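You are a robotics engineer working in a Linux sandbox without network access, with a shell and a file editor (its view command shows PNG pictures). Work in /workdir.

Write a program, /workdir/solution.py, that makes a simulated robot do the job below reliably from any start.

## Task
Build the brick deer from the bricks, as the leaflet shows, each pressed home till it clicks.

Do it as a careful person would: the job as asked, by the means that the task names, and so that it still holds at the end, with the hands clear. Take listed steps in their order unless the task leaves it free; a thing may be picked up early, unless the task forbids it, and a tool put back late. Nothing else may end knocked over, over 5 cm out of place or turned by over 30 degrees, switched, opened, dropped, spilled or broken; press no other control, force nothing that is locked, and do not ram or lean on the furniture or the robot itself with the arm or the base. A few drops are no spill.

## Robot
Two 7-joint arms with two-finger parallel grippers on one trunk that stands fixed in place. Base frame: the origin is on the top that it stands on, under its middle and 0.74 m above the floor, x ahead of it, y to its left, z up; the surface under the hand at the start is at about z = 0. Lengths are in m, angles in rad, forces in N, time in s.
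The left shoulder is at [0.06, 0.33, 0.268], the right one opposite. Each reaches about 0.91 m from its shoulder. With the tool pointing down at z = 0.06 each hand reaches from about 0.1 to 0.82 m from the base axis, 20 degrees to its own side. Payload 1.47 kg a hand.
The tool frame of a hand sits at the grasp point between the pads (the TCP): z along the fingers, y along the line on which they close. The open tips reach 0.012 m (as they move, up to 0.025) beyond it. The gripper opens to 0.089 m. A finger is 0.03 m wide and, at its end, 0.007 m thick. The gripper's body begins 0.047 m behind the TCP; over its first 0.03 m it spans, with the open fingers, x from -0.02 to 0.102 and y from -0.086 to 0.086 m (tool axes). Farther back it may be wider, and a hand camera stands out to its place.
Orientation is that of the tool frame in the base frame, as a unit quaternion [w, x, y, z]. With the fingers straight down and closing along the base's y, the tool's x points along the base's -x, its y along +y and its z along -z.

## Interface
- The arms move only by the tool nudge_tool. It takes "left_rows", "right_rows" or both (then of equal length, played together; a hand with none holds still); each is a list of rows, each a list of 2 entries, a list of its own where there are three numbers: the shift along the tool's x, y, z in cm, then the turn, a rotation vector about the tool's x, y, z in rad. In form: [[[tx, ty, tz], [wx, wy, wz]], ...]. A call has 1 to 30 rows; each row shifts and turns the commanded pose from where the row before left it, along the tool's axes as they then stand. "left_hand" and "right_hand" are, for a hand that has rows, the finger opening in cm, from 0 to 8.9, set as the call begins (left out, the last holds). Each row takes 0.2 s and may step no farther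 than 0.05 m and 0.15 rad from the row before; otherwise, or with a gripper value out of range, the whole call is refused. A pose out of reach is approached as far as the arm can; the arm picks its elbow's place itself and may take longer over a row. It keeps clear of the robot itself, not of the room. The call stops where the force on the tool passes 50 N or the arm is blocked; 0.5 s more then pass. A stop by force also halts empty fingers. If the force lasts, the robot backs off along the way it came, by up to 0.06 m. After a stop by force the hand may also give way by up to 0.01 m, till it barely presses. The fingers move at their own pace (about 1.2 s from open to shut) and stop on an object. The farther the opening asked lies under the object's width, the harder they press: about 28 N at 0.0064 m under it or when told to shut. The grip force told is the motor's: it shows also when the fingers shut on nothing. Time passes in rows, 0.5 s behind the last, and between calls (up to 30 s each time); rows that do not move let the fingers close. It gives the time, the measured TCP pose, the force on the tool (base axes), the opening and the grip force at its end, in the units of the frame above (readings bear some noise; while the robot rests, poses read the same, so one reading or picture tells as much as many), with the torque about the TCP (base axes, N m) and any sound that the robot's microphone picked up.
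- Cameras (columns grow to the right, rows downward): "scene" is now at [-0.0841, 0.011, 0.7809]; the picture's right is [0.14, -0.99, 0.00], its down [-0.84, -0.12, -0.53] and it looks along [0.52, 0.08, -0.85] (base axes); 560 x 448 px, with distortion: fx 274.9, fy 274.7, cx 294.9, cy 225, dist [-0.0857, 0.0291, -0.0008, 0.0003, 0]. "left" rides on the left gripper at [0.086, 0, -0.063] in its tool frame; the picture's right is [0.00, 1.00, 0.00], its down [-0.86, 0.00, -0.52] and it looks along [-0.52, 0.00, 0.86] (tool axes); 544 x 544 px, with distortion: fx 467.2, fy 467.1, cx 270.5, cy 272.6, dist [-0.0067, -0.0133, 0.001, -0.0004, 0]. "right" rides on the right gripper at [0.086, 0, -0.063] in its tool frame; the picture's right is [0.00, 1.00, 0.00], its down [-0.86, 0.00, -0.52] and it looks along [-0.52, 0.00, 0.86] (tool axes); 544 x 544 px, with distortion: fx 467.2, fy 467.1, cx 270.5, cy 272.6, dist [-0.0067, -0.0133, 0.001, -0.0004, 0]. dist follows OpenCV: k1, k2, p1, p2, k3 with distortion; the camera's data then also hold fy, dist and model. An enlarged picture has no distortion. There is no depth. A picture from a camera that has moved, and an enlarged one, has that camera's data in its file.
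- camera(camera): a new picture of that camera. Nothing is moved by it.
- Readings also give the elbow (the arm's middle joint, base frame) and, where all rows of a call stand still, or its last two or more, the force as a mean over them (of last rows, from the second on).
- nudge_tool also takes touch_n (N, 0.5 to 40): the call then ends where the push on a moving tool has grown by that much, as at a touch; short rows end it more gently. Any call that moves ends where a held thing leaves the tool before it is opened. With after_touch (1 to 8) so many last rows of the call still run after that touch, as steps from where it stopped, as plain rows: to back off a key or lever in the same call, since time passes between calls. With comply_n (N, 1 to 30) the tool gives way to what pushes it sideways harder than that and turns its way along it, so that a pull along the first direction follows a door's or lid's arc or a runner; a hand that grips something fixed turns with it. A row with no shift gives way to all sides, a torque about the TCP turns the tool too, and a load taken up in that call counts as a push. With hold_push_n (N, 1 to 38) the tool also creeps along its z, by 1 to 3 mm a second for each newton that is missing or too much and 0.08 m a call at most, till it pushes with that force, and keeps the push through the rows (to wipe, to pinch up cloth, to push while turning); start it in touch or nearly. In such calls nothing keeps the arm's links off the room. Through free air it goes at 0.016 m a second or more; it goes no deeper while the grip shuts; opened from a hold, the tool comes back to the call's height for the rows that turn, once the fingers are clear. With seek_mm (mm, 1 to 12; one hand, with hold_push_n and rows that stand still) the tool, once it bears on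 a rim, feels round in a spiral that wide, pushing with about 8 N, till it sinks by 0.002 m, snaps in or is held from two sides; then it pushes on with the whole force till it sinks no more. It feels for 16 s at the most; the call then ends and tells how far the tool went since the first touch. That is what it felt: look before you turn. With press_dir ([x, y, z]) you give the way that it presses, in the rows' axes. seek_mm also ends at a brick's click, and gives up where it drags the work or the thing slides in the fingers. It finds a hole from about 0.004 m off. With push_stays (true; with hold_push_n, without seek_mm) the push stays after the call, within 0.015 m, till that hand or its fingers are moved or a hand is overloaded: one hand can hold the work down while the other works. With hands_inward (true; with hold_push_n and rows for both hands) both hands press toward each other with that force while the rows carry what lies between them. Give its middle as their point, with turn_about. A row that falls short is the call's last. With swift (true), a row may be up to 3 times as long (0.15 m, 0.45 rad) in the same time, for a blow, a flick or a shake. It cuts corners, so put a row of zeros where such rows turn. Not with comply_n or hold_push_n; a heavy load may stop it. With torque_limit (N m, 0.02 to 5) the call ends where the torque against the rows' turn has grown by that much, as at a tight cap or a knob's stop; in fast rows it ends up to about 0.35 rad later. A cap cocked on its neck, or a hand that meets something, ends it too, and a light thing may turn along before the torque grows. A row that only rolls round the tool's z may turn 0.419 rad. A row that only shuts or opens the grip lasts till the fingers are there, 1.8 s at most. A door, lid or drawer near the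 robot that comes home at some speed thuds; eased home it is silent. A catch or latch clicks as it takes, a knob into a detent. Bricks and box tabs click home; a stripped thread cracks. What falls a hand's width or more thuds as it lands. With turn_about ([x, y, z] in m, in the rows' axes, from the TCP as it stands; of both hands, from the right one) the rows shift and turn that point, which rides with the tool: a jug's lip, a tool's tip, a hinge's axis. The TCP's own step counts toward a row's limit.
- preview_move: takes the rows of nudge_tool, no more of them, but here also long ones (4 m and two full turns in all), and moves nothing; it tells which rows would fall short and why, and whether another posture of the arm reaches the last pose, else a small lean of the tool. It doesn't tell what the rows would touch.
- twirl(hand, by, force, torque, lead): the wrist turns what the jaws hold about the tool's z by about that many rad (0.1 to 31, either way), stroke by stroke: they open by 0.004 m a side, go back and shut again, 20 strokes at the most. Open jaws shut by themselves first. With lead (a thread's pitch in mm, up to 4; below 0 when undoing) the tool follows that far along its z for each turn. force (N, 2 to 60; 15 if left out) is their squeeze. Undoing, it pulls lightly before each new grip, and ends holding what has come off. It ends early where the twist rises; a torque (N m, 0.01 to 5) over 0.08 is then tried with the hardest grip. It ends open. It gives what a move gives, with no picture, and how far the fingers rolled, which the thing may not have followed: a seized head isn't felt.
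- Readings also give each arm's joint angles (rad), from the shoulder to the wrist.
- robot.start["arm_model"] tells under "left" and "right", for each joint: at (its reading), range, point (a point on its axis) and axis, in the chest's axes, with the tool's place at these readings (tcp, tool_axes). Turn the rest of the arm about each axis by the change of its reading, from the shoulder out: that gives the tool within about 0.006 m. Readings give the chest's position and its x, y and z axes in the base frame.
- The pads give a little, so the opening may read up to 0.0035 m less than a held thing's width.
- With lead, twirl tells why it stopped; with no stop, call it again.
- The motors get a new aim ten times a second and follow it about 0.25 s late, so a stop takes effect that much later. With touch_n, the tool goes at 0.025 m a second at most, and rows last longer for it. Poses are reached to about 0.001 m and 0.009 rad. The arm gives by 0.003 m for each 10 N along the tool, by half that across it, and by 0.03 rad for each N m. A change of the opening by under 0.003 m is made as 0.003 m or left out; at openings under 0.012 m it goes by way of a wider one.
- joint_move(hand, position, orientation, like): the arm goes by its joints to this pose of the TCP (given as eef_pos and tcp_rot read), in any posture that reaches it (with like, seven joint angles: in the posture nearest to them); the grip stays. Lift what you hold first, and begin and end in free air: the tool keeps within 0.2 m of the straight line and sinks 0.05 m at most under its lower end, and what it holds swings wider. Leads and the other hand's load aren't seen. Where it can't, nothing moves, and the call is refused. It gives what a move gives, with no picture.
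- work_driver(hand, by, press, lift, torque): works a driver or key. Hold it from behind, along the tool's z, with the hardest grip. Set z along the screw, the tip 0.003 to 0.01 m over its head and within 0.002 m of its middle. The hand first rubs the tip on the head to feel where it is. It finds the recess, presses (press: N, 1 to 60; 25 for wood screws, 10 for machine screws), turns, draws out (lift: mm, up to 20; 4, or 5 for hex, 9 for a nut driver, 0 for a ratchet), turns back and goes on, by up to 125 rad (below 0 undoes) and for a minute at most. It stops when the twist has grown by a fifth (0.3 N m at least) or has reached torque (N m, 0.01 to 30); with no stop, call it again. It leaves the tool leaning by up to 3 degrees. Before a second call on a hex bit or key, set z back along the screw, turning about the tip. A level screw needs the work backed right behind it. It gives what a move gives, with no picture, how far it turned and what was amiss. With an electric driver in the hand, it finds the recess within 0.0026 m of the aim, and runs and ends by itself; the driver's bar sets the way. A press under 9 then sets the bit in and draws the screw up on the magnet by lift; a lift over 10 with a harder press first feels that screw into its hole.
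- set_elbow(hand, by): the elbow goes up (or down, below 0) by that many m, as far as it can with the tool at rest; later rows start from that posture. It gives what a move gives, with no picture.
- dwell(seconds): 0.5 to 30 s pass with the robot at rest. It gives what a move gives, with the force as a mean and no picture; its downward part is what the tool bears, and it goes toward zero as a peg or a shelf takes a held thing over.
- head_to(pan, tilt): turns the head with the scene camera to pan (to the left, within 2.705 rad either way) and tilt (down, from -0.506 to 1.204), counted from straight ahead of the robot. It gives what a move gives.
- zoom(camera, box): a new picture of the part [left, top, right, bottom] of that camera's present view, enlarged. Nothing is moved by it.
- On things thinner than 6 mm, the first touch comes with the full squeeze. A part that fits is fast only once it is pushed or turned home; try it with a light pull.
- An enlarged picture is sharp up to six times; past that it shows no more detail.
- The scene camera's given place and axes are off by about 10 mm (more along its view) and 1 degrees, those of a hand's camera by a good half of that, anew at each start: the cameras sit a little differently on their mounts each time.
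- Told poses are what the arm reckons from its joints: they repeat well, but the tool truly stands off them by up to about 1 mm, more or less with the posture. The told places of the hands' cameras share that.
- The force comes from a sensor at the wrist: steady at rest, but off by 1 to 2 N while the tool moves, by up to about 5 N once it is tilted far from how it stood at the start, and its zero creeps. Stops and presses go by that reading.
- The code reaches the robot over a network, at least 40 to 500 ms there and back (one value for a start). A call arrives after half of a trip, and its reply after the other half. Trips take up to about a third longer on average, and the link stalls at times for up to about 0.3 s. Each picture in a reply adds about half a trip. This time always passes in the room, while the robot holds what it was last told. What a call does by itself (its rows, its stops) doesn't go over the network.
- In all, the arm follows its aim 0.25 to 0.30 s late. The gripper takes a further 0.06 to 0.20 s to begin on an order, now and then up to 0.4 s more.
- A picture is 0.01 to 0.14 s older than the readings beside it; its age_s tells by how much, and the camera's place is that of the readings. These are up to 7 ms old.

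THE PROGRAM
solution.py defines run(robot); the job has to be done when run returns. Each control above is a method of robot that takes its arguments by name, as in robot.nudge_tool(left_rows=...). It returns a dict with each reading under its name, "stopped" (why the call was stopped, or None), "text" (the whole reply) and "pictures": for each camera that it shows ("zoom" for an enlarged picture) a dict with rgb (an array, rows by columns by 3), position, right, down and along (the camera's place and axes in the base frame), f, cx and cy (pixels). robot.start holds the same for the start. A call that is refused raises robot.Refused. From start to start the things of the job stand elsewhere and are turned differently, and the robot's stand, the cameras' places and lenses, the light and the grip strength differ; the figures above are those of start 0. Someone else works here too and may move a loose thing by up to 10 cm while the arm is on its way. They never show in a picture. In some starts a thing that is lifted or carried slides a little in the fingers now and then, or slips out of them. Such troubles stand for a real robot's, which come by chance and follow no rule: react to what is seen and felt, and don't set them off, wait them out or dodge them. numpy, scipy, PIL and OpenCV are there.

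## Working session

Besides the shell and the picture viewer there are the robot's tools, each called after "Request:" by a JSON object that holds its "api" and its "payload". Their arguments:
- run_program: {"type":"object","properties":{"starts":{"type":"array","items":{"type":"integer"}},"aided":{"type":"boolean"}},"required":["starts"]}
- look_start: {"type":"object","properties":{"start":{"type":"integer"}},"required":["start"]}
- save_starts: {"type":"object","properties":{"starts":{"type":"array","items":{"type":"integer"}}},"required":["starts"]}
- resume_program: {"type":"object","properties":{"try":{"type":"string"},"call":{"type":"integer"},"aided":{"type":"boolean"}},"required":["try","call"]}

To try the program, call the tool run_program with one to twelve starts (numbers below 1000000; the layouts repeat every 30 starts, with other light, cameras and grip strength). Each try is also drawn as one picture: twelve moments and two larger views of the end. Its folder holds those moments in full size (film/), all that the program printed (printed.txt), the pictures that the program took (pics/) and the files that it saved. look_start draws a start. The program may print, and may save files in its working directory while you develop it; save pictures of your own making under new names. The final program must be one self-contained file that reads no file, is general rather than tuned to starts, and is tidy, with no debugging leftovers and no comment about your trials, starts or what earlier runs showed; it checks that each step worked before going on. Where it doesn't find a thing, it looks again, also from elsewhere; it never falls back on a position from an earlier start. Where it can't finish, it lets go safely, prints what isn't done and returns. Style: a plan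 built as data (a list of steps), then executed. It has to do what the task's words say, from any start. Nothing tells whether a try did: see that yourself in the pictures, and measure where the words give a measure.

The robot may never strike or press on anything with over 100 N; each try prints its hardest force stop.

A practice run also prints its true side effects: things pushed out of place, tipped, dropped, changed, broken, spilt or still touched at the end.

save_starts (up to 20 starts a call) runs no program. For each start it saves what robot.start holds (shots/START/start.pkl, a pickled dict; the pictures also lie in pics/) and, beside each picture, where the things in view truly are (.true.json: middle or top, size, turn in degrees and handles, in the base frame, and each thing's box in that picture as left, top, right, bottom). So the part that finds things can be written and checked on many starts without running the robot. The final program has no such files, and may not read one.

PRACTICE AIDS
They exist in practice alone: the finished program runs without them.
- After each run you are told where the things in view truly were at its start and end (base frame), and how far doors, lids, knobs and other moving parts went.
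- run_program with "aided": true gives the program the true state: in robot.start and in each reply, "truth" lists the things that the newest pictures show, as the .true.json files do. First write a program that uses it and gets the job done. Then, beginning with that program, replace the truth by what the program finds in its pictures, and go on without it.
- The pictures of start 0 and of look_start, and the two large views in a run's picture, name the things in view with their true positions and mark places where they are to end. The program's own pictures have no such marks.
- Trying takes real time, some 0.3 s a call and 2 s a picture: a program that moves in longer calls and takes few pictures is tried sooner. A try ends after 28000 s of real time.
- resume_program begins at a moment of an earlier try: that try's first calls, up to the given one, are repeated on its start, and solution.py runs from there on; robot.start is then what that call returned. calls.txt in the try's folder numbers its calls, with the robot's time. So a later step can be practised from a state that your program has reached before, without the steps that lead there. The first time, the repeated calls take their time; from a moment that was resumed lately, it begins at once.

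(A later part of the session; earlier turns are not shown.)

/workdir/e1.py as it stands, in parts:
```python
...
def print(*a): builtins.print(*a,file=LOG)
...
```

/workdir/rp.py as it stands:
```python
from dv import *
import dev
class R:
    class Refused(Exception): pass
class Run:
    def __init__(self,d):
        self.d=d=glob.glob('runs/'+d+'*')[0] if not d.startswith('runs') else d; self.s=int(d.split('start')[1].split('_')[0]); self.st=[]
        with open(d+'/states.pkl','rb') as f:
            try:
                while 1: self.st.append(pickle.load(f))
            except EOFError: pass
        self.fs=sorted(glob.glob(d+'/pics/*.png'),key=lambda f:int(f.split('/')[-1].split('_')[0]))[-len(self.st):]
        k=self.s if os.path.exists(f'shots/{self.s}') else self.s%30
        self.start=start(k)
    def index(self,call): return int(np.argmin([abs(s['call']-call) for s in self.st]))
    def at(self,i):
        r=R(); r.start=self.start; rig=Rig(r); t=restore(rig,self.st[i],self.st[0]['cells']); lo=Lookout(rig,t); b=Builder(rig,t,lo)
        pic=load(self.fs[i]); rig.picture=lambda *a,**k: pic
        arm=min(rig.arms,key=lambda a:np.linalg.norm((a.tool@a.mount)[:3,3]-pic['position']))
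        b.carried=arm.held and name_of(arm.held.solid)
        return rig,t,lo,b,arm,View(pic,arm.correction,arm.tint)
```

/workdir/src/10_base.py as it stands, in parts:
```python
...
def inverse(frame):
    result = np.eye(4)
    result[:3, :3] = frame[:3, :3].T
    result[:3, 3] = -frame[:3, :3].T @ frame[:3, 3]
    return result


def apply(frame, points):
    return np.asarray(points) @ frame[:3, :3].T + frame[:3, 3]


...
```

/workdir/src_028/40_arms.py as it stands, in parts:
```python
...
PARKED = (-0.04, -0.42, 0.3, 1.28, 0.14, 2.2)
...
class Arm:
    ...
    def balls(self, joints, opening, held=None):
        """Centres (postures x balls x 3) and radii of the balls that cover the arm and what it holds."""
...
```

View /tmp/a.png

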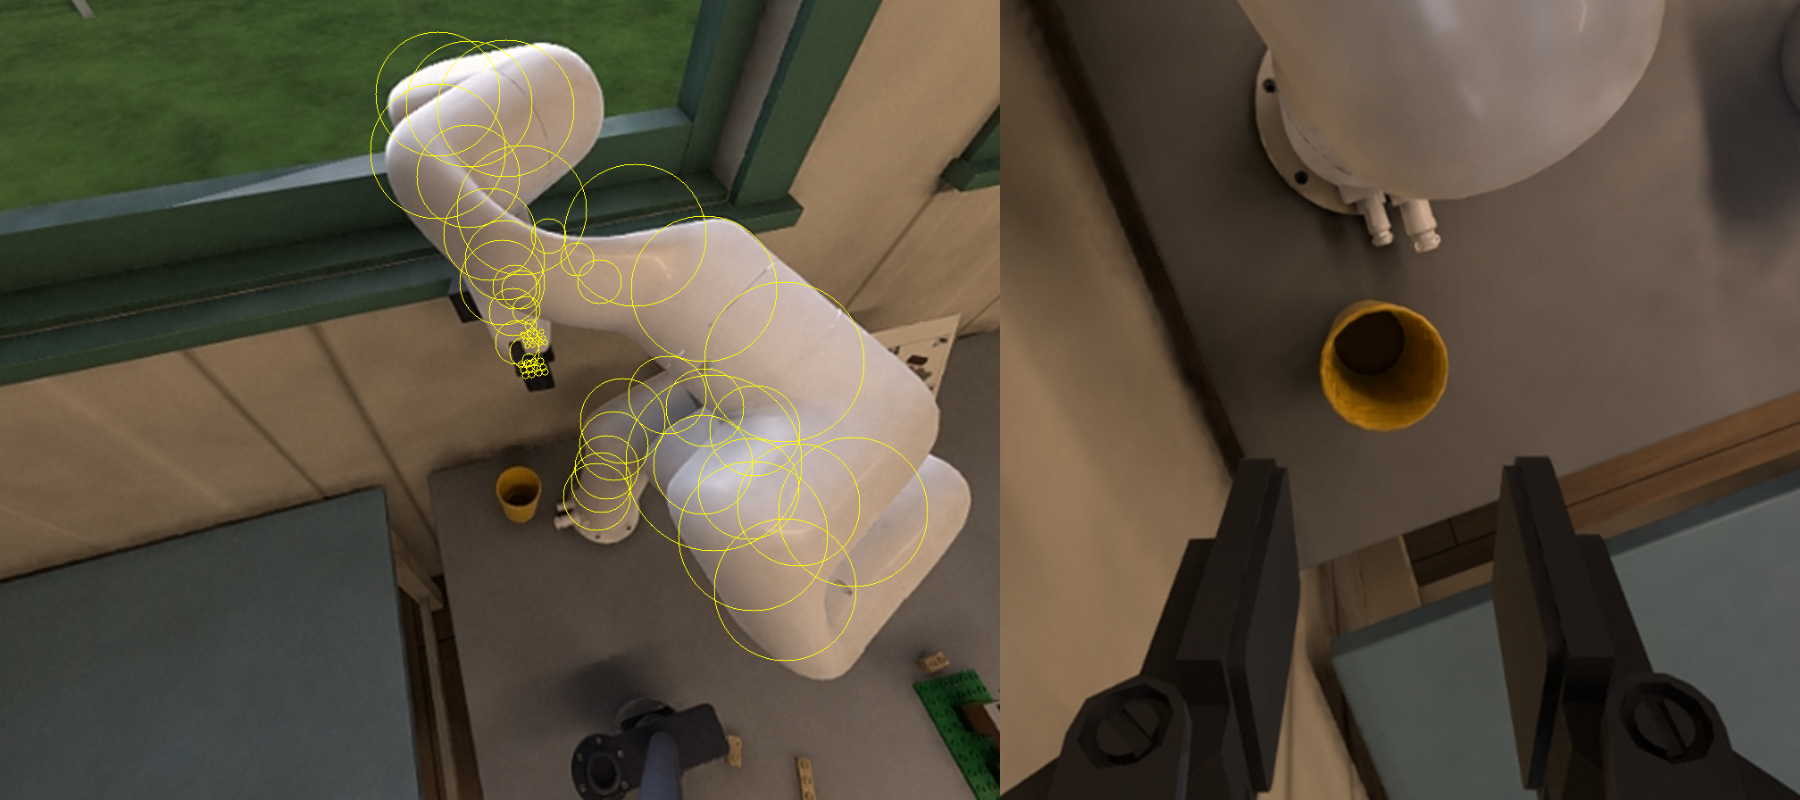

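```bash
cd /workdir; cat > t28.py <<'E'
from rp import *
import dev
rows=[]
for d in sorted(glob.glob('runs/02[89]_*')+glob.glob('runs/030_*')):
    r=Run(d); rig,t,lo,b,arm,view=r.at(len(r.st)-1)
    for i,s in enumerate(r.st):
        for a,sa,h in zip(rig.arms,s['arms'],s['held']):
            j=sa['joints']
            if np.abs(j-np.r_[PARKED,0])[:6].max()<0.3: continue
            c,rad=a.balls(j[None],0.05); c=c[0]
            w=-apply(inverse(t.wall),c)[:,0]-rad
            own=(np.linalg.norm(c[19:,None]-c[None,:10],axis=2)-rad[19:,None]-rad[:10]).min()
            tool=sa['tool']; low='zoom' in r.fs[i]
            rows.append((low,*j[:6],w[14:].min(),w[5:14].min(),own,np.linalg.norm((tool[:3,3]-a.shoulder)[:2]),(c[20]-a.shoulder)[0],int(d.split('start')[1])))
R=np.array(rows); names='j1 j2 j3 j4 j5 j6 wall_outer wall_inner own rad wristx'.split()
for low in (1,0):
    X=R[R[:,0]==low]; print('pick/seat' if low else 'views',len(X))
    for k,n in enumerate(names): print('  ',n.ljust(10),np.percentile(X[:,k+1],[0,0.2,1,5,50,95,99,99.8,100]).round(3))
E
python3 t28.py; grep -h "  travel" runs/02[89]*/log.txt runs/030*/log.txt | awk '{print $4}' | sort -n | uniq -c | tail -12; grep -c REFUSED runs/02[89]*/log.txt runs/030*/log.txt | grep -v ":0"; grep -h "  travel" runs/02[89]*/log.txt runs/030*/log.txt | awk '{print $3}' | sort -n | uniq -c
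```

```text
pick/seat 1862
   j1         [-0.958 -0.695 -0.302 -0.096  0.726  1.232  1.373  1.578  2.21 ]
   j2         [-1.44  -1.149 -0.965 -0.621  0.203  0.77   0.97   1.137  1.203]
   j3         [-1.052 -1.028 -0.359 -0.08   0.016  0.162  0.636  0.748  1.161]
   j4         [0.672 0.784 0.972 1.326 2.142 2.827 3.008 3.04  3.1  ]
   j5         [-1.028 -0.938 -0.475 -0.044 -0.002  0.023  0.148  0.504  0.688]
   j6         [0.447 0.453 0.478 0.517 0.867 1.229 1.38  1.495 1.648]
   wall_outer [0.071 0.088 0.11  0.142 0.329 0.55  0.616 0.637 0.685]
   wall_inner [0.01  0.025 0.048 0.077 0.558 0.677 0.689 0.706 0.712]
   own        [0.053 0.07  0.079 0.13  0.289 0.359 0.372 0.375 0.376]
   rad        [0.195 0.197 0.218 0.27  0.484 0.643 0.69  0.71  0.715]
   wristx     [-0.103  0.005  0.064  0.107  0.269  0.492  0.555  0.602  0.62 ]
views 2677
   j1         [-2.494 -1.833 -0.695 -0.154  0.648  1.295  1.675  2.113  2.737]
   j2         [-1.567 -1.442 -1.095 -0.674  0.187  0.904  1.14   1.283  1.438]
   j3         [-0.871 -0.805 -0.523 -0.161  0.017  0.464  0.698  1.175  1.384]
   j4         [0.55  0.71  0.864 1.077 1.99  2.684 2.873 2.957 3.03 ]
   j5         [-2.325 -2.196 -1.017 -0.428  0.     0.749  1.248  1.471  1.731]
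   j6         [0.271 0.376 0.513 0.696 1.018 1.563 1.915 2.11  2.29 ]
   wall_outer [0.016 0.023 0.042 0.086 0.297 0.562 0.637 0.706 0.791]
   wall_inner [0.01  0.02  0.025 0.046 0.548 0.681 0.705 0.723 0.78 ]
   own        [0.033 0.042 0.074 0.149 0.304 0.368 0.374 0.376 0.376]
   rad        [0.102 0.124 0.195 0.273 0.499 0.692 0.779 0.818 0.839]
   wristx     [-0.211 -0.064 -0.003  0.084  0.296  0.54   0.596  0.617  0.626]
      3 0.23
      5 0.24
      1 0.25
      5 0.26
      3 0.27
      2 0.28
      1 0.29
      3 0.3
      1 0.31
      1 0.36
      1 0.41
      2 0.44
runs/028_start72/log.txt:1
runs/028_start81/log.txt:6
runs/029_start103/log.txt:1
runs/029_start98/log.txt:2
runs/030_start0/log.txt:1
runs/030_start13/log.txt:1
   2464 1
    215 2
     10 3
```

```bash
cd /workdir && wc -l src/*.py && cat build.sh
```

```text
    83 src/10_base.py
    34 src/15_plan.py
   179 src/20_solids.py
   216 src/30_vision.py
   298 src/40_arms.py
   104 src/45_rig.py
   129 src/50_room.py
   217 src/55_bricks.py
   132 src/60_table.py
   335 src/65_lookout.py
   237 src/70_moves.py
   472 src/80_builder.py
  2436 total
#!/bin/bash
# [FINAL=1] build.sh [extra files appended for experiments]
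cd /workdir; python3 - "$@" <<'P'
import glob,sys,os
text='\n\n'.join(open(f).read().rstrip('\n')+'\n' for f in sorted(glob.glob('src/*.py')))
if os.environ.get('FINAL'):
    text=''.join(l for l in text.splitlines(True) if not l.rstrip().endswith('#dev'))
else:
    text+='\n\n'+open('devlog.py').read()
open('dev.py','w').write(text)
for f in sys.argv[1:]: text+='\n\n'+open(f).read()
open('solution.py','w').write(text)
P
```

```bash
cd /workdir && cat src/10_base.py src/15_plan.py src/40_arms.py src/45_rig.py
```

```text
"""Builds the brick deer of the leaflet on its base plate."""

import itertools
import re
from collections import Counter, namedtuple
from contextlib import contextmanager

import cv2
import numpy as np
from scipy.ndimage import binary_fill_holes
from scipy.optimize import least_squares
from scipy.sparse.csgraph import dijkstra
from scipy.spatial.transform import Rotation

PITCH = 0.016
BRICK = 0.0192
PLATE = 0.0064
STUD_HEIGHT = 0.00415
STUD_RADIUS = 0.0046
BORE_RADIUS = 0.00292
PLAY = 0.00025
SLOPE_LIP = 0.004
WALL = 0.003
TUBE_RADII, PIN_RADII = (0.0048, 0.0065), (0.0033,)
BASE_TOP = PLATE + STUD_HEIGHT

CHANCE = np.random.default_rng(0)


# ---------------------------------------------------------------- poses

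def pose(position=(0, 0, 0), turn=(0, 0, 0)):
    """A 4x4 pose from a position and a rotation vector."""
    result = np.eye(4)
    result[:3, :3] = cv2.Rodrigues(np.array(turn, float))[0]
    result[:3, 3] = position
    return result


def flat(x, y, yaw, z=0.0):
    return pose((x, y, z), (0, 0, yaw))


def inverse(frame):
    result = np.eye(4)
    result[:3, :3] = frame[:3, :3].T
    result[:3, 3] = -frame[:3, :3].T @ frame[:3, 3]
    return result


def apply(frame, points):
    return np.asarray(points) @ frame[:3, :3].T + frame[:3, 3]


def turn_of(frame):
    return Rotation.from_matrix(frame[..., :3, :3]).as_rotvec()


def yaw_of(frame):
    return np.arctan2(frame[1, 0], frame[0, 0])


def levelled(frame):
    return flat(frame[0, 3], frame[1, 3], yaw_of(frame))


def raised(frame, height):
    return pose((0, 0, height)) @ frame


def gap(first, second):
    """Distance and angle between two poses."""
    step = inverse(first) @ second
    return np.linalg.norm(step[:3, 3]), np.linalg.norm(turn_of(step))


def unit(vectors):
    return vectors / np.maximum(np.linalg.norm(vectors, axis=-1, keepdims=True), 1e-12)


def nearest(frames, frame):
    """The one of these poses that is turned least against a given one."""
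    return max(frames, key=lambda other: (other[:3, :3] * frame[:3, :3]).sum())
# ---------------------------------------------------------------- the plan

# The leaflet's steps: the brick, its middle on the base plate (in studs; x runs from the tail to the head),
# the height of its underside (in plates), whether it lies crosswise, and how many studs it is pressed onto.
Step = namedtuple("Step", "name kind x y level crosswise studs")
PLAN = [
    Step("hind hoof", "black 2x2", -2, 0, 1, False, 4),
    Step("front hoof", "black 2x2", 2, 0, 1, False, 4),
    Step("hind leg", "brown 2x2", -2, 0, 4, False, 4),
    Step("front leg", "brown 2x2", 2, 0, 4, False, 4),
    Step("body", "brown 2x6", 0, 0, 7, False, 8),
    Step("tail", "white slope", -2, 0, 10, False, 4),
    Step("chest", "white 2x2", 2, 0, 10, False, 4),
    Step("neck", "brown 2x2", 2, 0, 13, False, 4),
    Step("head", "brown 2x3", 2.5, 0, 16, False, 4),
    Step("brow", "brown 2x4 plate", 2, 0, 19, True, 4),
    Step("right antler's stem", "beige 1x2", 2, -1.5, 20, False, 2),
    Step("left antler's stem", "beige 1x2", 2, 1.5, 20, False, 2),
    Step("right antler's top", "beige 1x4 plate", 2, -1.5, 23, False, 2),
    Step("left antler's top", "beige 1x4 plate", 2, 1.5, 23, False, 2),
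]

# If a joint was heard to come apart, the finished deer is pressed once more from the top: the step whose brick
# is pressed, the spot (as above), the force, and the fingers' opening (one finger on each antler).
Firming = namedtuple("Firming", "step x y level force opening")
FIRMINGS = [
    Firming(PLAN[5], -2.5, 0, 13, 20, 0.0),
    Firming(PLAN[13], 2, 0, 24, 25, 0.041),
]


def seat_of(step):
    """Where a step's brick belongs, in the base plate's frame."""
    return flat(step.x * PITCH, step.y * PITCH, step.crosswise * np.pi / 2, step.level * PLATE)
# ---------------------------------------------------------------- the arms

# Balls that cover an upright arm: link, then x, y (towards the other arm) and z from the shoulder, and radius.
LINK_BALLS = np.array([
    (0, 0, 0, -0.265, 0.06), (0, 0, 0, -0.2, 0.05), (0, 0, 0, -0.14, 0.05), (0, 0, 0, -0.07, 0.05),
    (0, 0, 0, 0, 0.055), (1, 0, 0.075, 0, 0.052), (1, 0, 0.08, 0.06, 0.048), (1, 0, 0.075, 0.135, 0.05),
    (1, 0, 0, 0.135, 0.052), (1, 0, 0, 0.19, 0.048), (2, 0.02, 0, 0.245, 0.05), (2, 0.0525, 0, 0.293, 0.052),
    (3, 0.0525, -0.072, 0.293, 0.048), (3, 0.015, -0.072, 0.345, 0.045), (3, -0.025, -0.07, 0.4, 0.047),
    (3, -0.025, 0, 0.41, 0.045), (3, -0.025, 0, 0.47, 0.042), (4, -0.025, -0.005, 0.52, 0.042),
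    (4, -0.025, -0.045, 0.575, 0.038), (4, -0.025, -0.055, 0.6355, 0.04), (5, -0.025, 0, 0.6355, 0.043),
    (5, -0.065, 0, 0.635, 0.043), (5, -0.101, 0, 0.63, 0.045), (5, -0.101, 0, 0.69, 0.042)])
TRUNK_BALLS = slice(0, 10)
OUTER_BALLS = slice(19, None)
SWIVELS = (0.0, -0.35, 0.35, -0.7, 0.7, -1.1, 1.1)
WRIST_REACH = 0.725
BENT_WRIST = 0.4
JOINT_STIFFNESS = np.array((1500, 1500, 1000, 1000, 1000, 800, 800))
PARKED = (-0.04, -0.42, 0.3, 1.28, 0.14, 2.2)


def downward(point, yaw, lean=0.0):
    """A tool pose with the fingers down and the camera towards yaw; lean tips the fingers to the camera's side."""
    return flat(point[0], point[1], yaw, point[2]) @ pose(turn=(np.pi, 0, 0)) @ pose(turn=(0, lean, 0))


def hand_balls(opening):
    """Balls (x, y, z, radius in the tool frame) that cover the gripper, its fingers and its camera."""
    half, tip = opening / 2, finger_reach(opening)
    balls = [(0, 0, -0.14, 0.042), (0.086, 0, -0.066, 0.022), (0.07, 0, -0.095, 0.016), (0.05, 0, -0.125, 0.016)]
    for side in (-1, 1):
        balls += [(0, side * 0.018, -0.1, 0.04), (0, side * 0.02, -0.066, 0.024),
                  (0, side * (half + 0.022), tip - 0.07, 0.022), (0, side * (half + 0.014), tip - 0.048, 0.016),
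                  (0, side * (half + 0.008), tip - 0.03, 0.008), (0, side * (half + 0.007), tip - 0.019, 0.007)]
        balls += [(x, side * (half + 0.004), tip - back, 0.004)
                  for x in (-0.011, -0.004, 0.004, 0.011) for back in (0.004, 0.012, 0.022)]
    return np.array(balls)


def solid_balls(body):
    """Balls that fill a brick."""
    radius = min(body.solid.size.min(), PITCH) / 2
    spans = [np.linspace(low + radius, high - radius, int(round((high - low) / PITCH + 0.1)) or 1)
             for low, high in zip(body.solid.low, body.solid.high)]
    centres = apply(body.pose, list(itertools.product(*spans)))
    return np.c_[centres, np.full(len(centres), radius + 0.003)]


class Arm:
    """Kinematics of one arm, for many postures at once, and what is known of its state."""

    def __init__(self, name, start):
        model, chest = start["arm_model"][name], np.array(start["chest position"])
        self.name = name
        self.side = 1 if name == "left" else -1
        self.axes, self.points = unit(np.array(model["axis"])), np.array(model["point"]) + chest
        upright = self.frames(-np.array([model["at"]]))[0]
        self.axes = np.einsum("nij,nj->ni", upright[:, :3, :3], self.axes)
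        self.points = np.einsum("nij,nj->ni", upright[:, :3, :3], self.points) + upright[:, :3, 3]
        tool = pose(np.array(model["tcp"]) + chest)
        tool[:3, :3] = Rotation.from_matrix(np.transpose(model["tool_axes"])).as_matrix()
        self.tip = upright[-1] @ tool
        self.shoulder = self.points[0]
        self.limits = np.array(model["range"]) + np.outer((0.08, 0.08, 0.08, 0.05, 0.08, 0.08, 0.15), (1, -1))
        self.limits[3, 0] = 0.56
        self.read(start)
        self.lens = start["pictures"][name]
        self.mount = inverse(self.tool) @ told_pose(self.lens)
        self.correction = np.eye(4)
        self.tint = np.ones(3)
        self.ordered = np.zeros(6)
        self.held = None
        self.unrest, self.shunned = 0.0, []

    def read(self, reply):
        w, x, y, z = reply[self.name + "_tcp_rot"]
        self.tool = pose(reply[self.name + "_eef_pos"], Rotation.from_quat((x, y, z, w)).as_rotvec())
        self.joints = np.array(reply[self.name + "_joint angles"])
        self.opening = float(np.clip(reply[self.name + "_gripper_width"], 0, 0.089))
        self.force = np.array(reply[self.name + "_wrist_force"])

    def lead(self):
        """How far the small shifts that were ordered have run ahead of the tool, but for a constant."""
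        return self.ordered - np.r_[self.tool[:3, 3], 0, 0, 0]

    def frames(self, joints):
        result = np.zeros((len(joints), 7, 4, 4))
        result[..., 3, 3] = 1
        skew = np.cross(np.eye(3)[None], self.axes[:, None])
        sine, cosine = np.sin(joints)[..., None, None], np.cos(joints)[..., None, None]
        result[..., :3, :3] = np.eye(3) + sine * skew + (1 - cosine) * (skew @ skew)
        result[..., :3, 3] = self.points - np.einsum("nkij,kj->nki", result[..., :3, :3], self.points)
        for i in range(1, 7):
            result[:, i] = result[:, i - 1] @ result[:, i]
        return result

    def tools(self, joints):
        return self.frames(joints)[:, -1] @ self.tip

    def rates(self, frames):
        """How the tool shifts and turns with each joint."""
        axes = np.einsum("nkij,kj->nki", frames[..., :3, :3], self.axes)
        points = np.einsum("nkij,kj->nki", frames[..., :3, :3], self.points) + frames[..., :3, 3]
        return np.concatenate([np.cross(axes, (frames[:, -1:] @ self.tip)[..., :3, 3] - points), axes], 2)

    def give(self, force):
        """The shift and turn by which the tool gives way to a force."""
        rates = self.rates(self.frames(self.joints[None]))[0]
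        return (rates[:, :3] @ force / JOINT_STIFFNESS) @ rates

    def converge(self, joints, goals, rounds, keep_swivel=False):
        """Steps towards the goals with the least joint motion, as the robot does; also tells which arrived."""
        for count in range(rounds + 1):
            frames = self.frames(joints)
            tools = frames[:, -1] @ self.tip
            twist = goals[:, :3, :3] @ tools[:, :3, :3].transpose(0, 2, 1)
            error = np.c_[goals[:, :3, 3] - tools[:, :3, 3], 0.3 * turn_of(twist)]
            remaining = np.abs(error).max(1)
            if count == rounds or remaining.max() < 1e-5:
                break
            rates = self.rates(frames) * (1, 1, 1, 0.3, 0.3, 0.3)
            if keep_swivel:
                rates[:, 2] = 0
            damping = (1e-6 + 0.02 * np.minimum(remaining, 0.1))[:, None, None] * np.eye(6)
            step = (rates @ np.linalg.solve(rates.transpose(0, 2, 1) @ rates + damping, error[..., None]))[..., 0]
            joints = joints + step * np.minimum(1, 0.5 / np.maximum(np.abs(step).max(1, keepdims=True), 1e-9))
            joints[:, :6] = np.clip(joints[:, :6], *self.limits[:6].T)
        return joints, (remaining < 3e-4) & (np.abs(joints[:, 6]) < self.limits[6, 1])

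    def wrists(self, goals):
        return goals[:, :3, 3] - 0.247 * goals[:, :3, 2] - self.shoulder

    def postures(self, goals, swivels=SWIVELS):
        """Elbow-up postures that reach the goals, and the goal that each belongs to."""
        goals = np.array(goals).reshape(-1, 4, 4)
        wrists = self.wrists(goals)
        which = np.repeat(np.flatnonzero(np.linalg.norm(wrists, axis=1) < WRIST_REACH), len(swivels))
        if not len(which):
            return np.zeros((0, 7)), which
        joints = np.tile((0.0, 0.1, 0.0, 1.9, 0.0, 1.0, 0.0), (len(which), 1))
        joints[:, 2] = np.resize(swivels, len(which))
        joints[:, 0] = np.arctan2(wrists[which, 1], wrists[which, 0]) * self.axes[0, 2] - joints[:, 2]
        rest = self.tools(joints)[:, :3, :3].transpose(0, 2, 1) @ goals[which, :3, :3]
        joints[:, 6] = np.arctan2(rest[:, 1, 0] - rest[:, 0, 1], rest[:, 0, 0] + rest[:, 1, 1]) * self.axes[6, 2]
        joints, _ = self.converge(joints, goals[which], 22, True)
        joints[:, 6] = (joints[:, 6] + np.pi) % (2 * np.pi) - np.pi
        joints, arrived = self.converge(joints, goals[which], 0, True)
        return joints[arrived], which[arrived]

    def balls(self, joints, opening, held=None):
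        """Centres (postures x balls x 3) and radii of the balls that cover the arm and what it holds."""
        frames = self.frames(joints)
        links = frames[:, LINK_BALLS[:, 0].astype(int)]
        upright = self.shoulder + LINK_BALLS[:, 1:4] * (1, -self.side, 1)
        arm = np.einsum("nkij,kj->nki", links[..., :3, :3], upright) + links[..., :3, 3]
        local = hand_balls(opening) if held is None else np.vstack([hand_balls(opening), solid_balls(held)])
        tools = frames[:, -1] @ self.tip
        hand = local[:, :3] @ tools[:, :3, :3].transpose(0, 2, 1) + tools[:, None, :3, 3]
        return np.concatenate([arm, hand], 1), np.r_[LINK_BALLS[:, 4], local[:, 3]]

    def parked(self):
        return np.r_[PARKED, np.clip(self.joints[6], *self.limits[6])]

    def cover(self, joints, margin):
        centres, radii = self.balls(joints[None], self.opening, self.held)
        return np.c_[centres[0], radii + margin]

    def camera(self, tool):
        return Camera(self.lens, tool @ self.mount @ self.correction)

    def facing(self, target, distance, yaw, lean):
        """A tool pose from which the hand's camera has the target in the middle of its picture."""
        tool = downward((0, 0, 0), yaw, lean)
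        return pose(target - apply(tool @ self.mount, (0, 0, distance))) @ tool

    def strain(self, joints):
        """How awkward postures are: swivelled, with a straight wrist, near a joint's end, or not got to before.

        After setbacks chance has a share in it, so that the same choice is not made over and over.
        """
        spare = np.minimum(joints - self.limits[:, 0], self.limits[:, 1] - joints)
        return (0.3 * np.abs(joints[:, 2]) + 4 * np.maximum(0.3 - spare, 0).sum(1)
                + 3 * np.maximum(BENT_WRIST - joints[:, 5], 0) + self.unrest * CHANCE.random(len(joints))
                + sum(5 * np.exp(-self.effort(joints, posture) ** 2) for posture in self.shunned))

    def effort(self, first, second):
        return np.linalg.norm((second - first) * (1.5, 1.5, 1, 1, 0.6, 0.6, 0.4), axis=-1)


# ---------------------------------------------------------------- keeping clear of things

Box = namedtuple("Box", "pose half margin")

ROOM_LOW, ROOM_HIGH = np.array((-0.36, -0.85, -1.0)), np.array((1.1, 0.85, 0.95))
TRAVEL_CLEARANCE = 0.008


def box_around(body, margin=0.001):
    return Box(body.pose @ pose(body.solid.middle), np.ptp(body.solid.hull, axis=0) / 2, margin)


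# The head's post: a round foot, a bracket on it, and a pole that leans back up to the head.
FOOT = Body(Solid(0.054 * circle(12)[:, :2], 0.066, spacing=0.05), pose((0, 0, 0.033), (np.pi / 2, 0, 0)))
BRACKET = Body(block(0.19, 0.058, 0.022, spacing=0.03), pose((-0.016, 0, 0.089)))
POST_BOXES = [Box(np.eye(4), (0, 0, 0.045), 0.054), box_around(BRACKET, 0.003)]
POLE = np.vstack([(0, 0, 0.075, 0.036), np.linspace((0, 0, 0.107, 0.03), (-0.165, 0, 0.7, 0.03), 24), (-0.13, 0, 0.8, 0.14)])


def box_distance(box, points):
    beyond = np.abs(apply(inverse(box.pose), points)) - box.half
    return np.linalg.norm(np.maximum(beyond, 0), axis=-1) + np.minimum(beyond.max(-1), 0) - box.margin


class Space:
    """What one arm has to keep clear of, with a given opening and load."""

    def __init__(self, arm, boxes, balls, opening, held=None):
        self.arm, self.opening, self.held = arm, opening, held
        self.boxes, self.balls = boxes, balls

    def clearance(self, joints):
        """The least distance from anything, up to 5 cm, for each posture; that of the fingers counts fourfold."""
        centres, radii = self.arm.balls(joints, self.opening, self.held)
        trunk, outer = centres[:, TRUNK_BALLS], centres[:, OUTER_BALLS]
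        own = np.linalg.norm(outer[:, :, None] - trunk[:, None], axis=3) - radii[OUTER_BALLS, None] - radii[TRUNK_BALLS]
        centres, radii = centres[:, 5:], radii[5:]
        fine = radii < 0.012
        room = np.minimum(centres - ROOM_LOW, ROOM_HIGH - centres).min(2)
        room = np.minimum(room, centres[..., 2] + np.where(fine, 0.01, -0.002)) - radii
        points, sizes, room = centres.reshape(-1, 3), np.tile(radii, len(joints)), np.minimum(room, 0.05).ravel()
        for box in self.boxes:
            span = np.linalg.norm(box.half) + box.margin + 0.11
            near = np.flatnonzero(((points - box.pose[:3, 3]) ** 2).sum(1) < span ** 2)
            room[near] = np.minimum(room[near], box_distance(box, points[near]) - sizes[near])
        balls = self.balls[:, :3]
        apart = np.sqrt(np.maximum((points ** 2).sum(1)[:, None] + (balls ** 2).sum(1) - 2 * points @ balls.T, 0))
        room = np.minimum(room, (apart - self.balls[:, 3]).min(1) - sizes).reshape(len(joints), -1)
        return np.minimum((room * np.where(fine, 4, 1)).min(1), own.min((1, 2)) - 0.015)

    def glide(self, joints, goals):
        """Follows straight moves of the tool: the postures at their ends and the least clearance on the way."""
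        if not len(joints):
            return joints, np.zeros(0)
        starts, room = self.arm.tools(joints), self.clearance(joints)
        shifts = goals[:, :3, 3] - starts[:, :3, 3]
        turns = turn_of(goals[:, :3, :3] @ starts[:, :3, :3].transpose(0, 2, 1))
        steps = int(max(np.linalg.norm(shifts, axis=1).max() / 0.012, np.linalg.norm(turns, axis=1).max() / 0.1)) + 1
        joints = joints.copy()
        for part in np.linspace(0, 1, steps + 1)[1:]:
            going = np.flatnonzero(room > 0)
            if not len(going):
                break
            between = starts[going].copy()
            between[:, :3, :3] = Rotation.from_rotvec(part * turns[going]).as_matrix() @ between[:, :3, :3]
            between[:, :3, 3] += part * shifts[going]
            joints[going], arrived = self.arm.converge(joints[going], between, 4)
            room[going] = np.where(arrived, np.minimum(room[going], self.clearance(joints[going])), -1)
        return joints, room

    def joins(self, first, second):
        """Whether a straight move of the joints is clear; from a tight spot it must not get any tighter."""
        steps = int(np.abs((second - first) * (1.5, 1.5, 1, 1, 0.6, 0.6, 0.3)).max() / 0.03) + 3
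        path = np.linspace(first, second, steps)
        wanted = min(TRAVEL_CLEARANCE, self.clearance(path[[0, -1]]).min() - 0.001)
        return self.clearance(path[2::5]).min() > wanted and self.clearance(path).min() > wanted

    def route(self, first, last, attempt):
        """Postures to go through from one posture to another, or None; later attempts go farther round."""
        if not attempt and self.joins(first, last):
            return [last]
        ends = np.array([first, last])
        nodes = [ends]
        for height in (0.04, 0.1, 0.2, 0.3):
            tools = raised(self.arm.tools(ends), height)
            nodes += [self.arm.converge(ends, tools, 12)[0], self.arm.converge(ends, tools, 12, True)[0]]
        blend = first + CHANCE.random((260, 1)) * (last - first)
        spread = CHANCE.normal(size=(260, 7)) * CHANCE.uniform(0.1, 0.7 + 0.2 * attempt, (260, 1))
        nodes = np.clip(np.vstack(nodes + [blend + spread * (1, 1, 0.7, 1, 0.5, 1, 1)]), *self.arm.limits.T)
        usable = (self.clearance(nodes) > TRAVEL_CLEARANCE + 0.003) & (self.arm.tools(nodes)[:, 2, 2] < -0.3)
        usable &= nodes[:, 5] > min(BENT_WRIST, ends[:, 5].max())
        nodes = np.vstack([ends, nodes[2:][usable[2:]]])
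        costs = self.arm.effort(nodes[:, None], nodes[None]) + 0.4 + 0.5 * attempt * CHANCE.random(len(nodes))
        costs[0, 1] = costs[1, 0] = 0
        checked = set()
        for _ in range(250):
            before = dijkstra(costs, indices=0, return_predecessors=True)[1]
            chain = [1]
            while before[chain[0]] >= 0:
                chain.insert(0, before[chain[0]])
            if chain[0] != 0:
                break
            for a, b in zip(chain, chain[1:]):
                if (a, b) not in checked and not self.joins(nodes[a], nodes[b]):
                    costs[a, b] = costs[b, a] = 0
                    break
                checked.add((a, b))
            else:
                return list(nodes[chain[1:]])
        return None
# ---------------------------------------------------------------- the robot's controls

STILL = [[0.0, 0.0, 0.0], [0.0, 0.0, 0.0]]
WIDE_OPEN = 0.089


class Setback(Exception):
    """Something did not go as planned; the step may be tried again."""


class Refusal(Setback):
    """The robot has refused a call and not moved."""


class BaseMoved(Setback):
    """The base plate has to be found again."""


class Rig:
    """Calls the robot's controls and keeps the arms' state up to date."""

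    def __init__(self, robot):
        self.robot = robot
        self.arms = [Arm(name, robot.start) for name in ("left", "right")]
        self.sounds = Counter()
        self.calls = 0  #dev

    def other(self, arm):
        return self.arms[1 - self.arms.index(arm)]

    def call(self, control, **arguments):
        """Calls a control, and counts the clicks and pops that were heard."""
        try:
            reply = getattr(self.robot, control)(**arguments)
        except self.robot.Refused as refusal:
            raise Refusal(f"{control} was refused: {refusal}") from refusal
        self.calls += 1  #dev
        heard = " ".join(line for line in reply["text"].splitlines() if line.startswith("heard"))
        self.sounds.update(re.findall("click|pop", heard))
        log("   HEARD", self.calls, control, reply.get("stopped"), [line for line in reply["text"].split("\n") if "heard" in line]) if "heard" in reply["text"] or reply.get("stopped") else 0  #dev
        return reply

    def move(self, control, **arguments):
        reply = self.call(control, **arguments)
        for arm in self.arms:
            arm.read(reply)
        return reply

    def play(self, arm, rows, opening=None, **options):
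        if opening is not None:
            options[arm.name + "_hand"] = float(np.clip(100 * opening, 0, 100 * WIDE_OPEN))
        return self.move("nudge_tool", **{arm.name + "_rows": rows}, **options)

    def glide(self, arm, goal, step=0.04, rest=2, **options):
        """Moves the tool in a straight line."""
        distance, angle = gap(arm.tool, goal)
        count = min(int(max(distance / step, angle / 0.12)) + 1, 30 - rest)
        turn = turn_of(inverse(arm.tool) @ goal) / count
        shift = 100 * (goal[:3, 3] - arm.tool[:3, 3]) / count
        rows = [[((arm.tool @ pose(turn=i * turn))[:3, :3].T @ shift).tolist(), turn.tolist()] for i in range(count)]
        return self.play(arm, rows + [STILL] * rest, **options)

    def shift(self, arm, shift, turn=(0, 0, 0), step=0.002, **options):
        """Shifts and turns the tool a little, in the base's axes."""
        goal = pose(turn=turn) @ arm.tool
        goal[:3, 3] = arm.tool[:3, 3] + shift
        arm.ordered = arm.ordered + np.r_[shift, turn]
        return self.glide(arm, goal, step, **options)

    def bear(self, arm, spot, change):
        """Changes the force on the tool while it stays over a spot; the arm would else give way sideways."""
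        give = arm.give(change)
        return self.shift(arm, (spot - arm.tool[:3, 3]) * (0.5, 0.5, 0) - give[:3], -give[3:], 0.001)

    def set_fingers(self, arm, opening):
        return self.play(arm, [STILL] * 2, opening)

    def swing(self, arm, joints):
        """Moves the joints in a straight line, in pieces short enough for the robot to keep to it.

        Tells whether the robot took that way.
        """
        pieces = int(np.abs(joints - arm.joints)[:6].max()) + 1
        for posture in np.linspace(arm.joints, joints, pieces + 1)[1:]:
            tool = arm.tools(posture[None])[0]
            x, y, z, w = Rotation.from_matrix(tool[:3, :3]).as_quat().tolist()
            try:
                reply = self.move("joint_move", hand=arm.name, position=tool[:3, 3].tolist(),
                                  orientation=[w, x, y, z], like=posture.tolist())
            except Refusal:
                log("REFUSED", arm.joints, posture, tool[:3, 3])  #dev
                return False
            if reply["stopped"]:
                raise Setback(f"the {arm.name} arm was stopped: {reply['stopped']}")
        return True

    def picture(self, camera, box=None):
        self.calls += 1; dump(self); self.calls -= 1  #dev
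        if box is None:
            return self.call("camera", camera=camera)["pictures"][camera]
        return self.call("zoom", camera=camera, box=list(box))["pictures"]["zoom"]

    def look(self, arm, box=None):
        return View(self.picture(arm.name, box), arm.correction, arm.tint)
```

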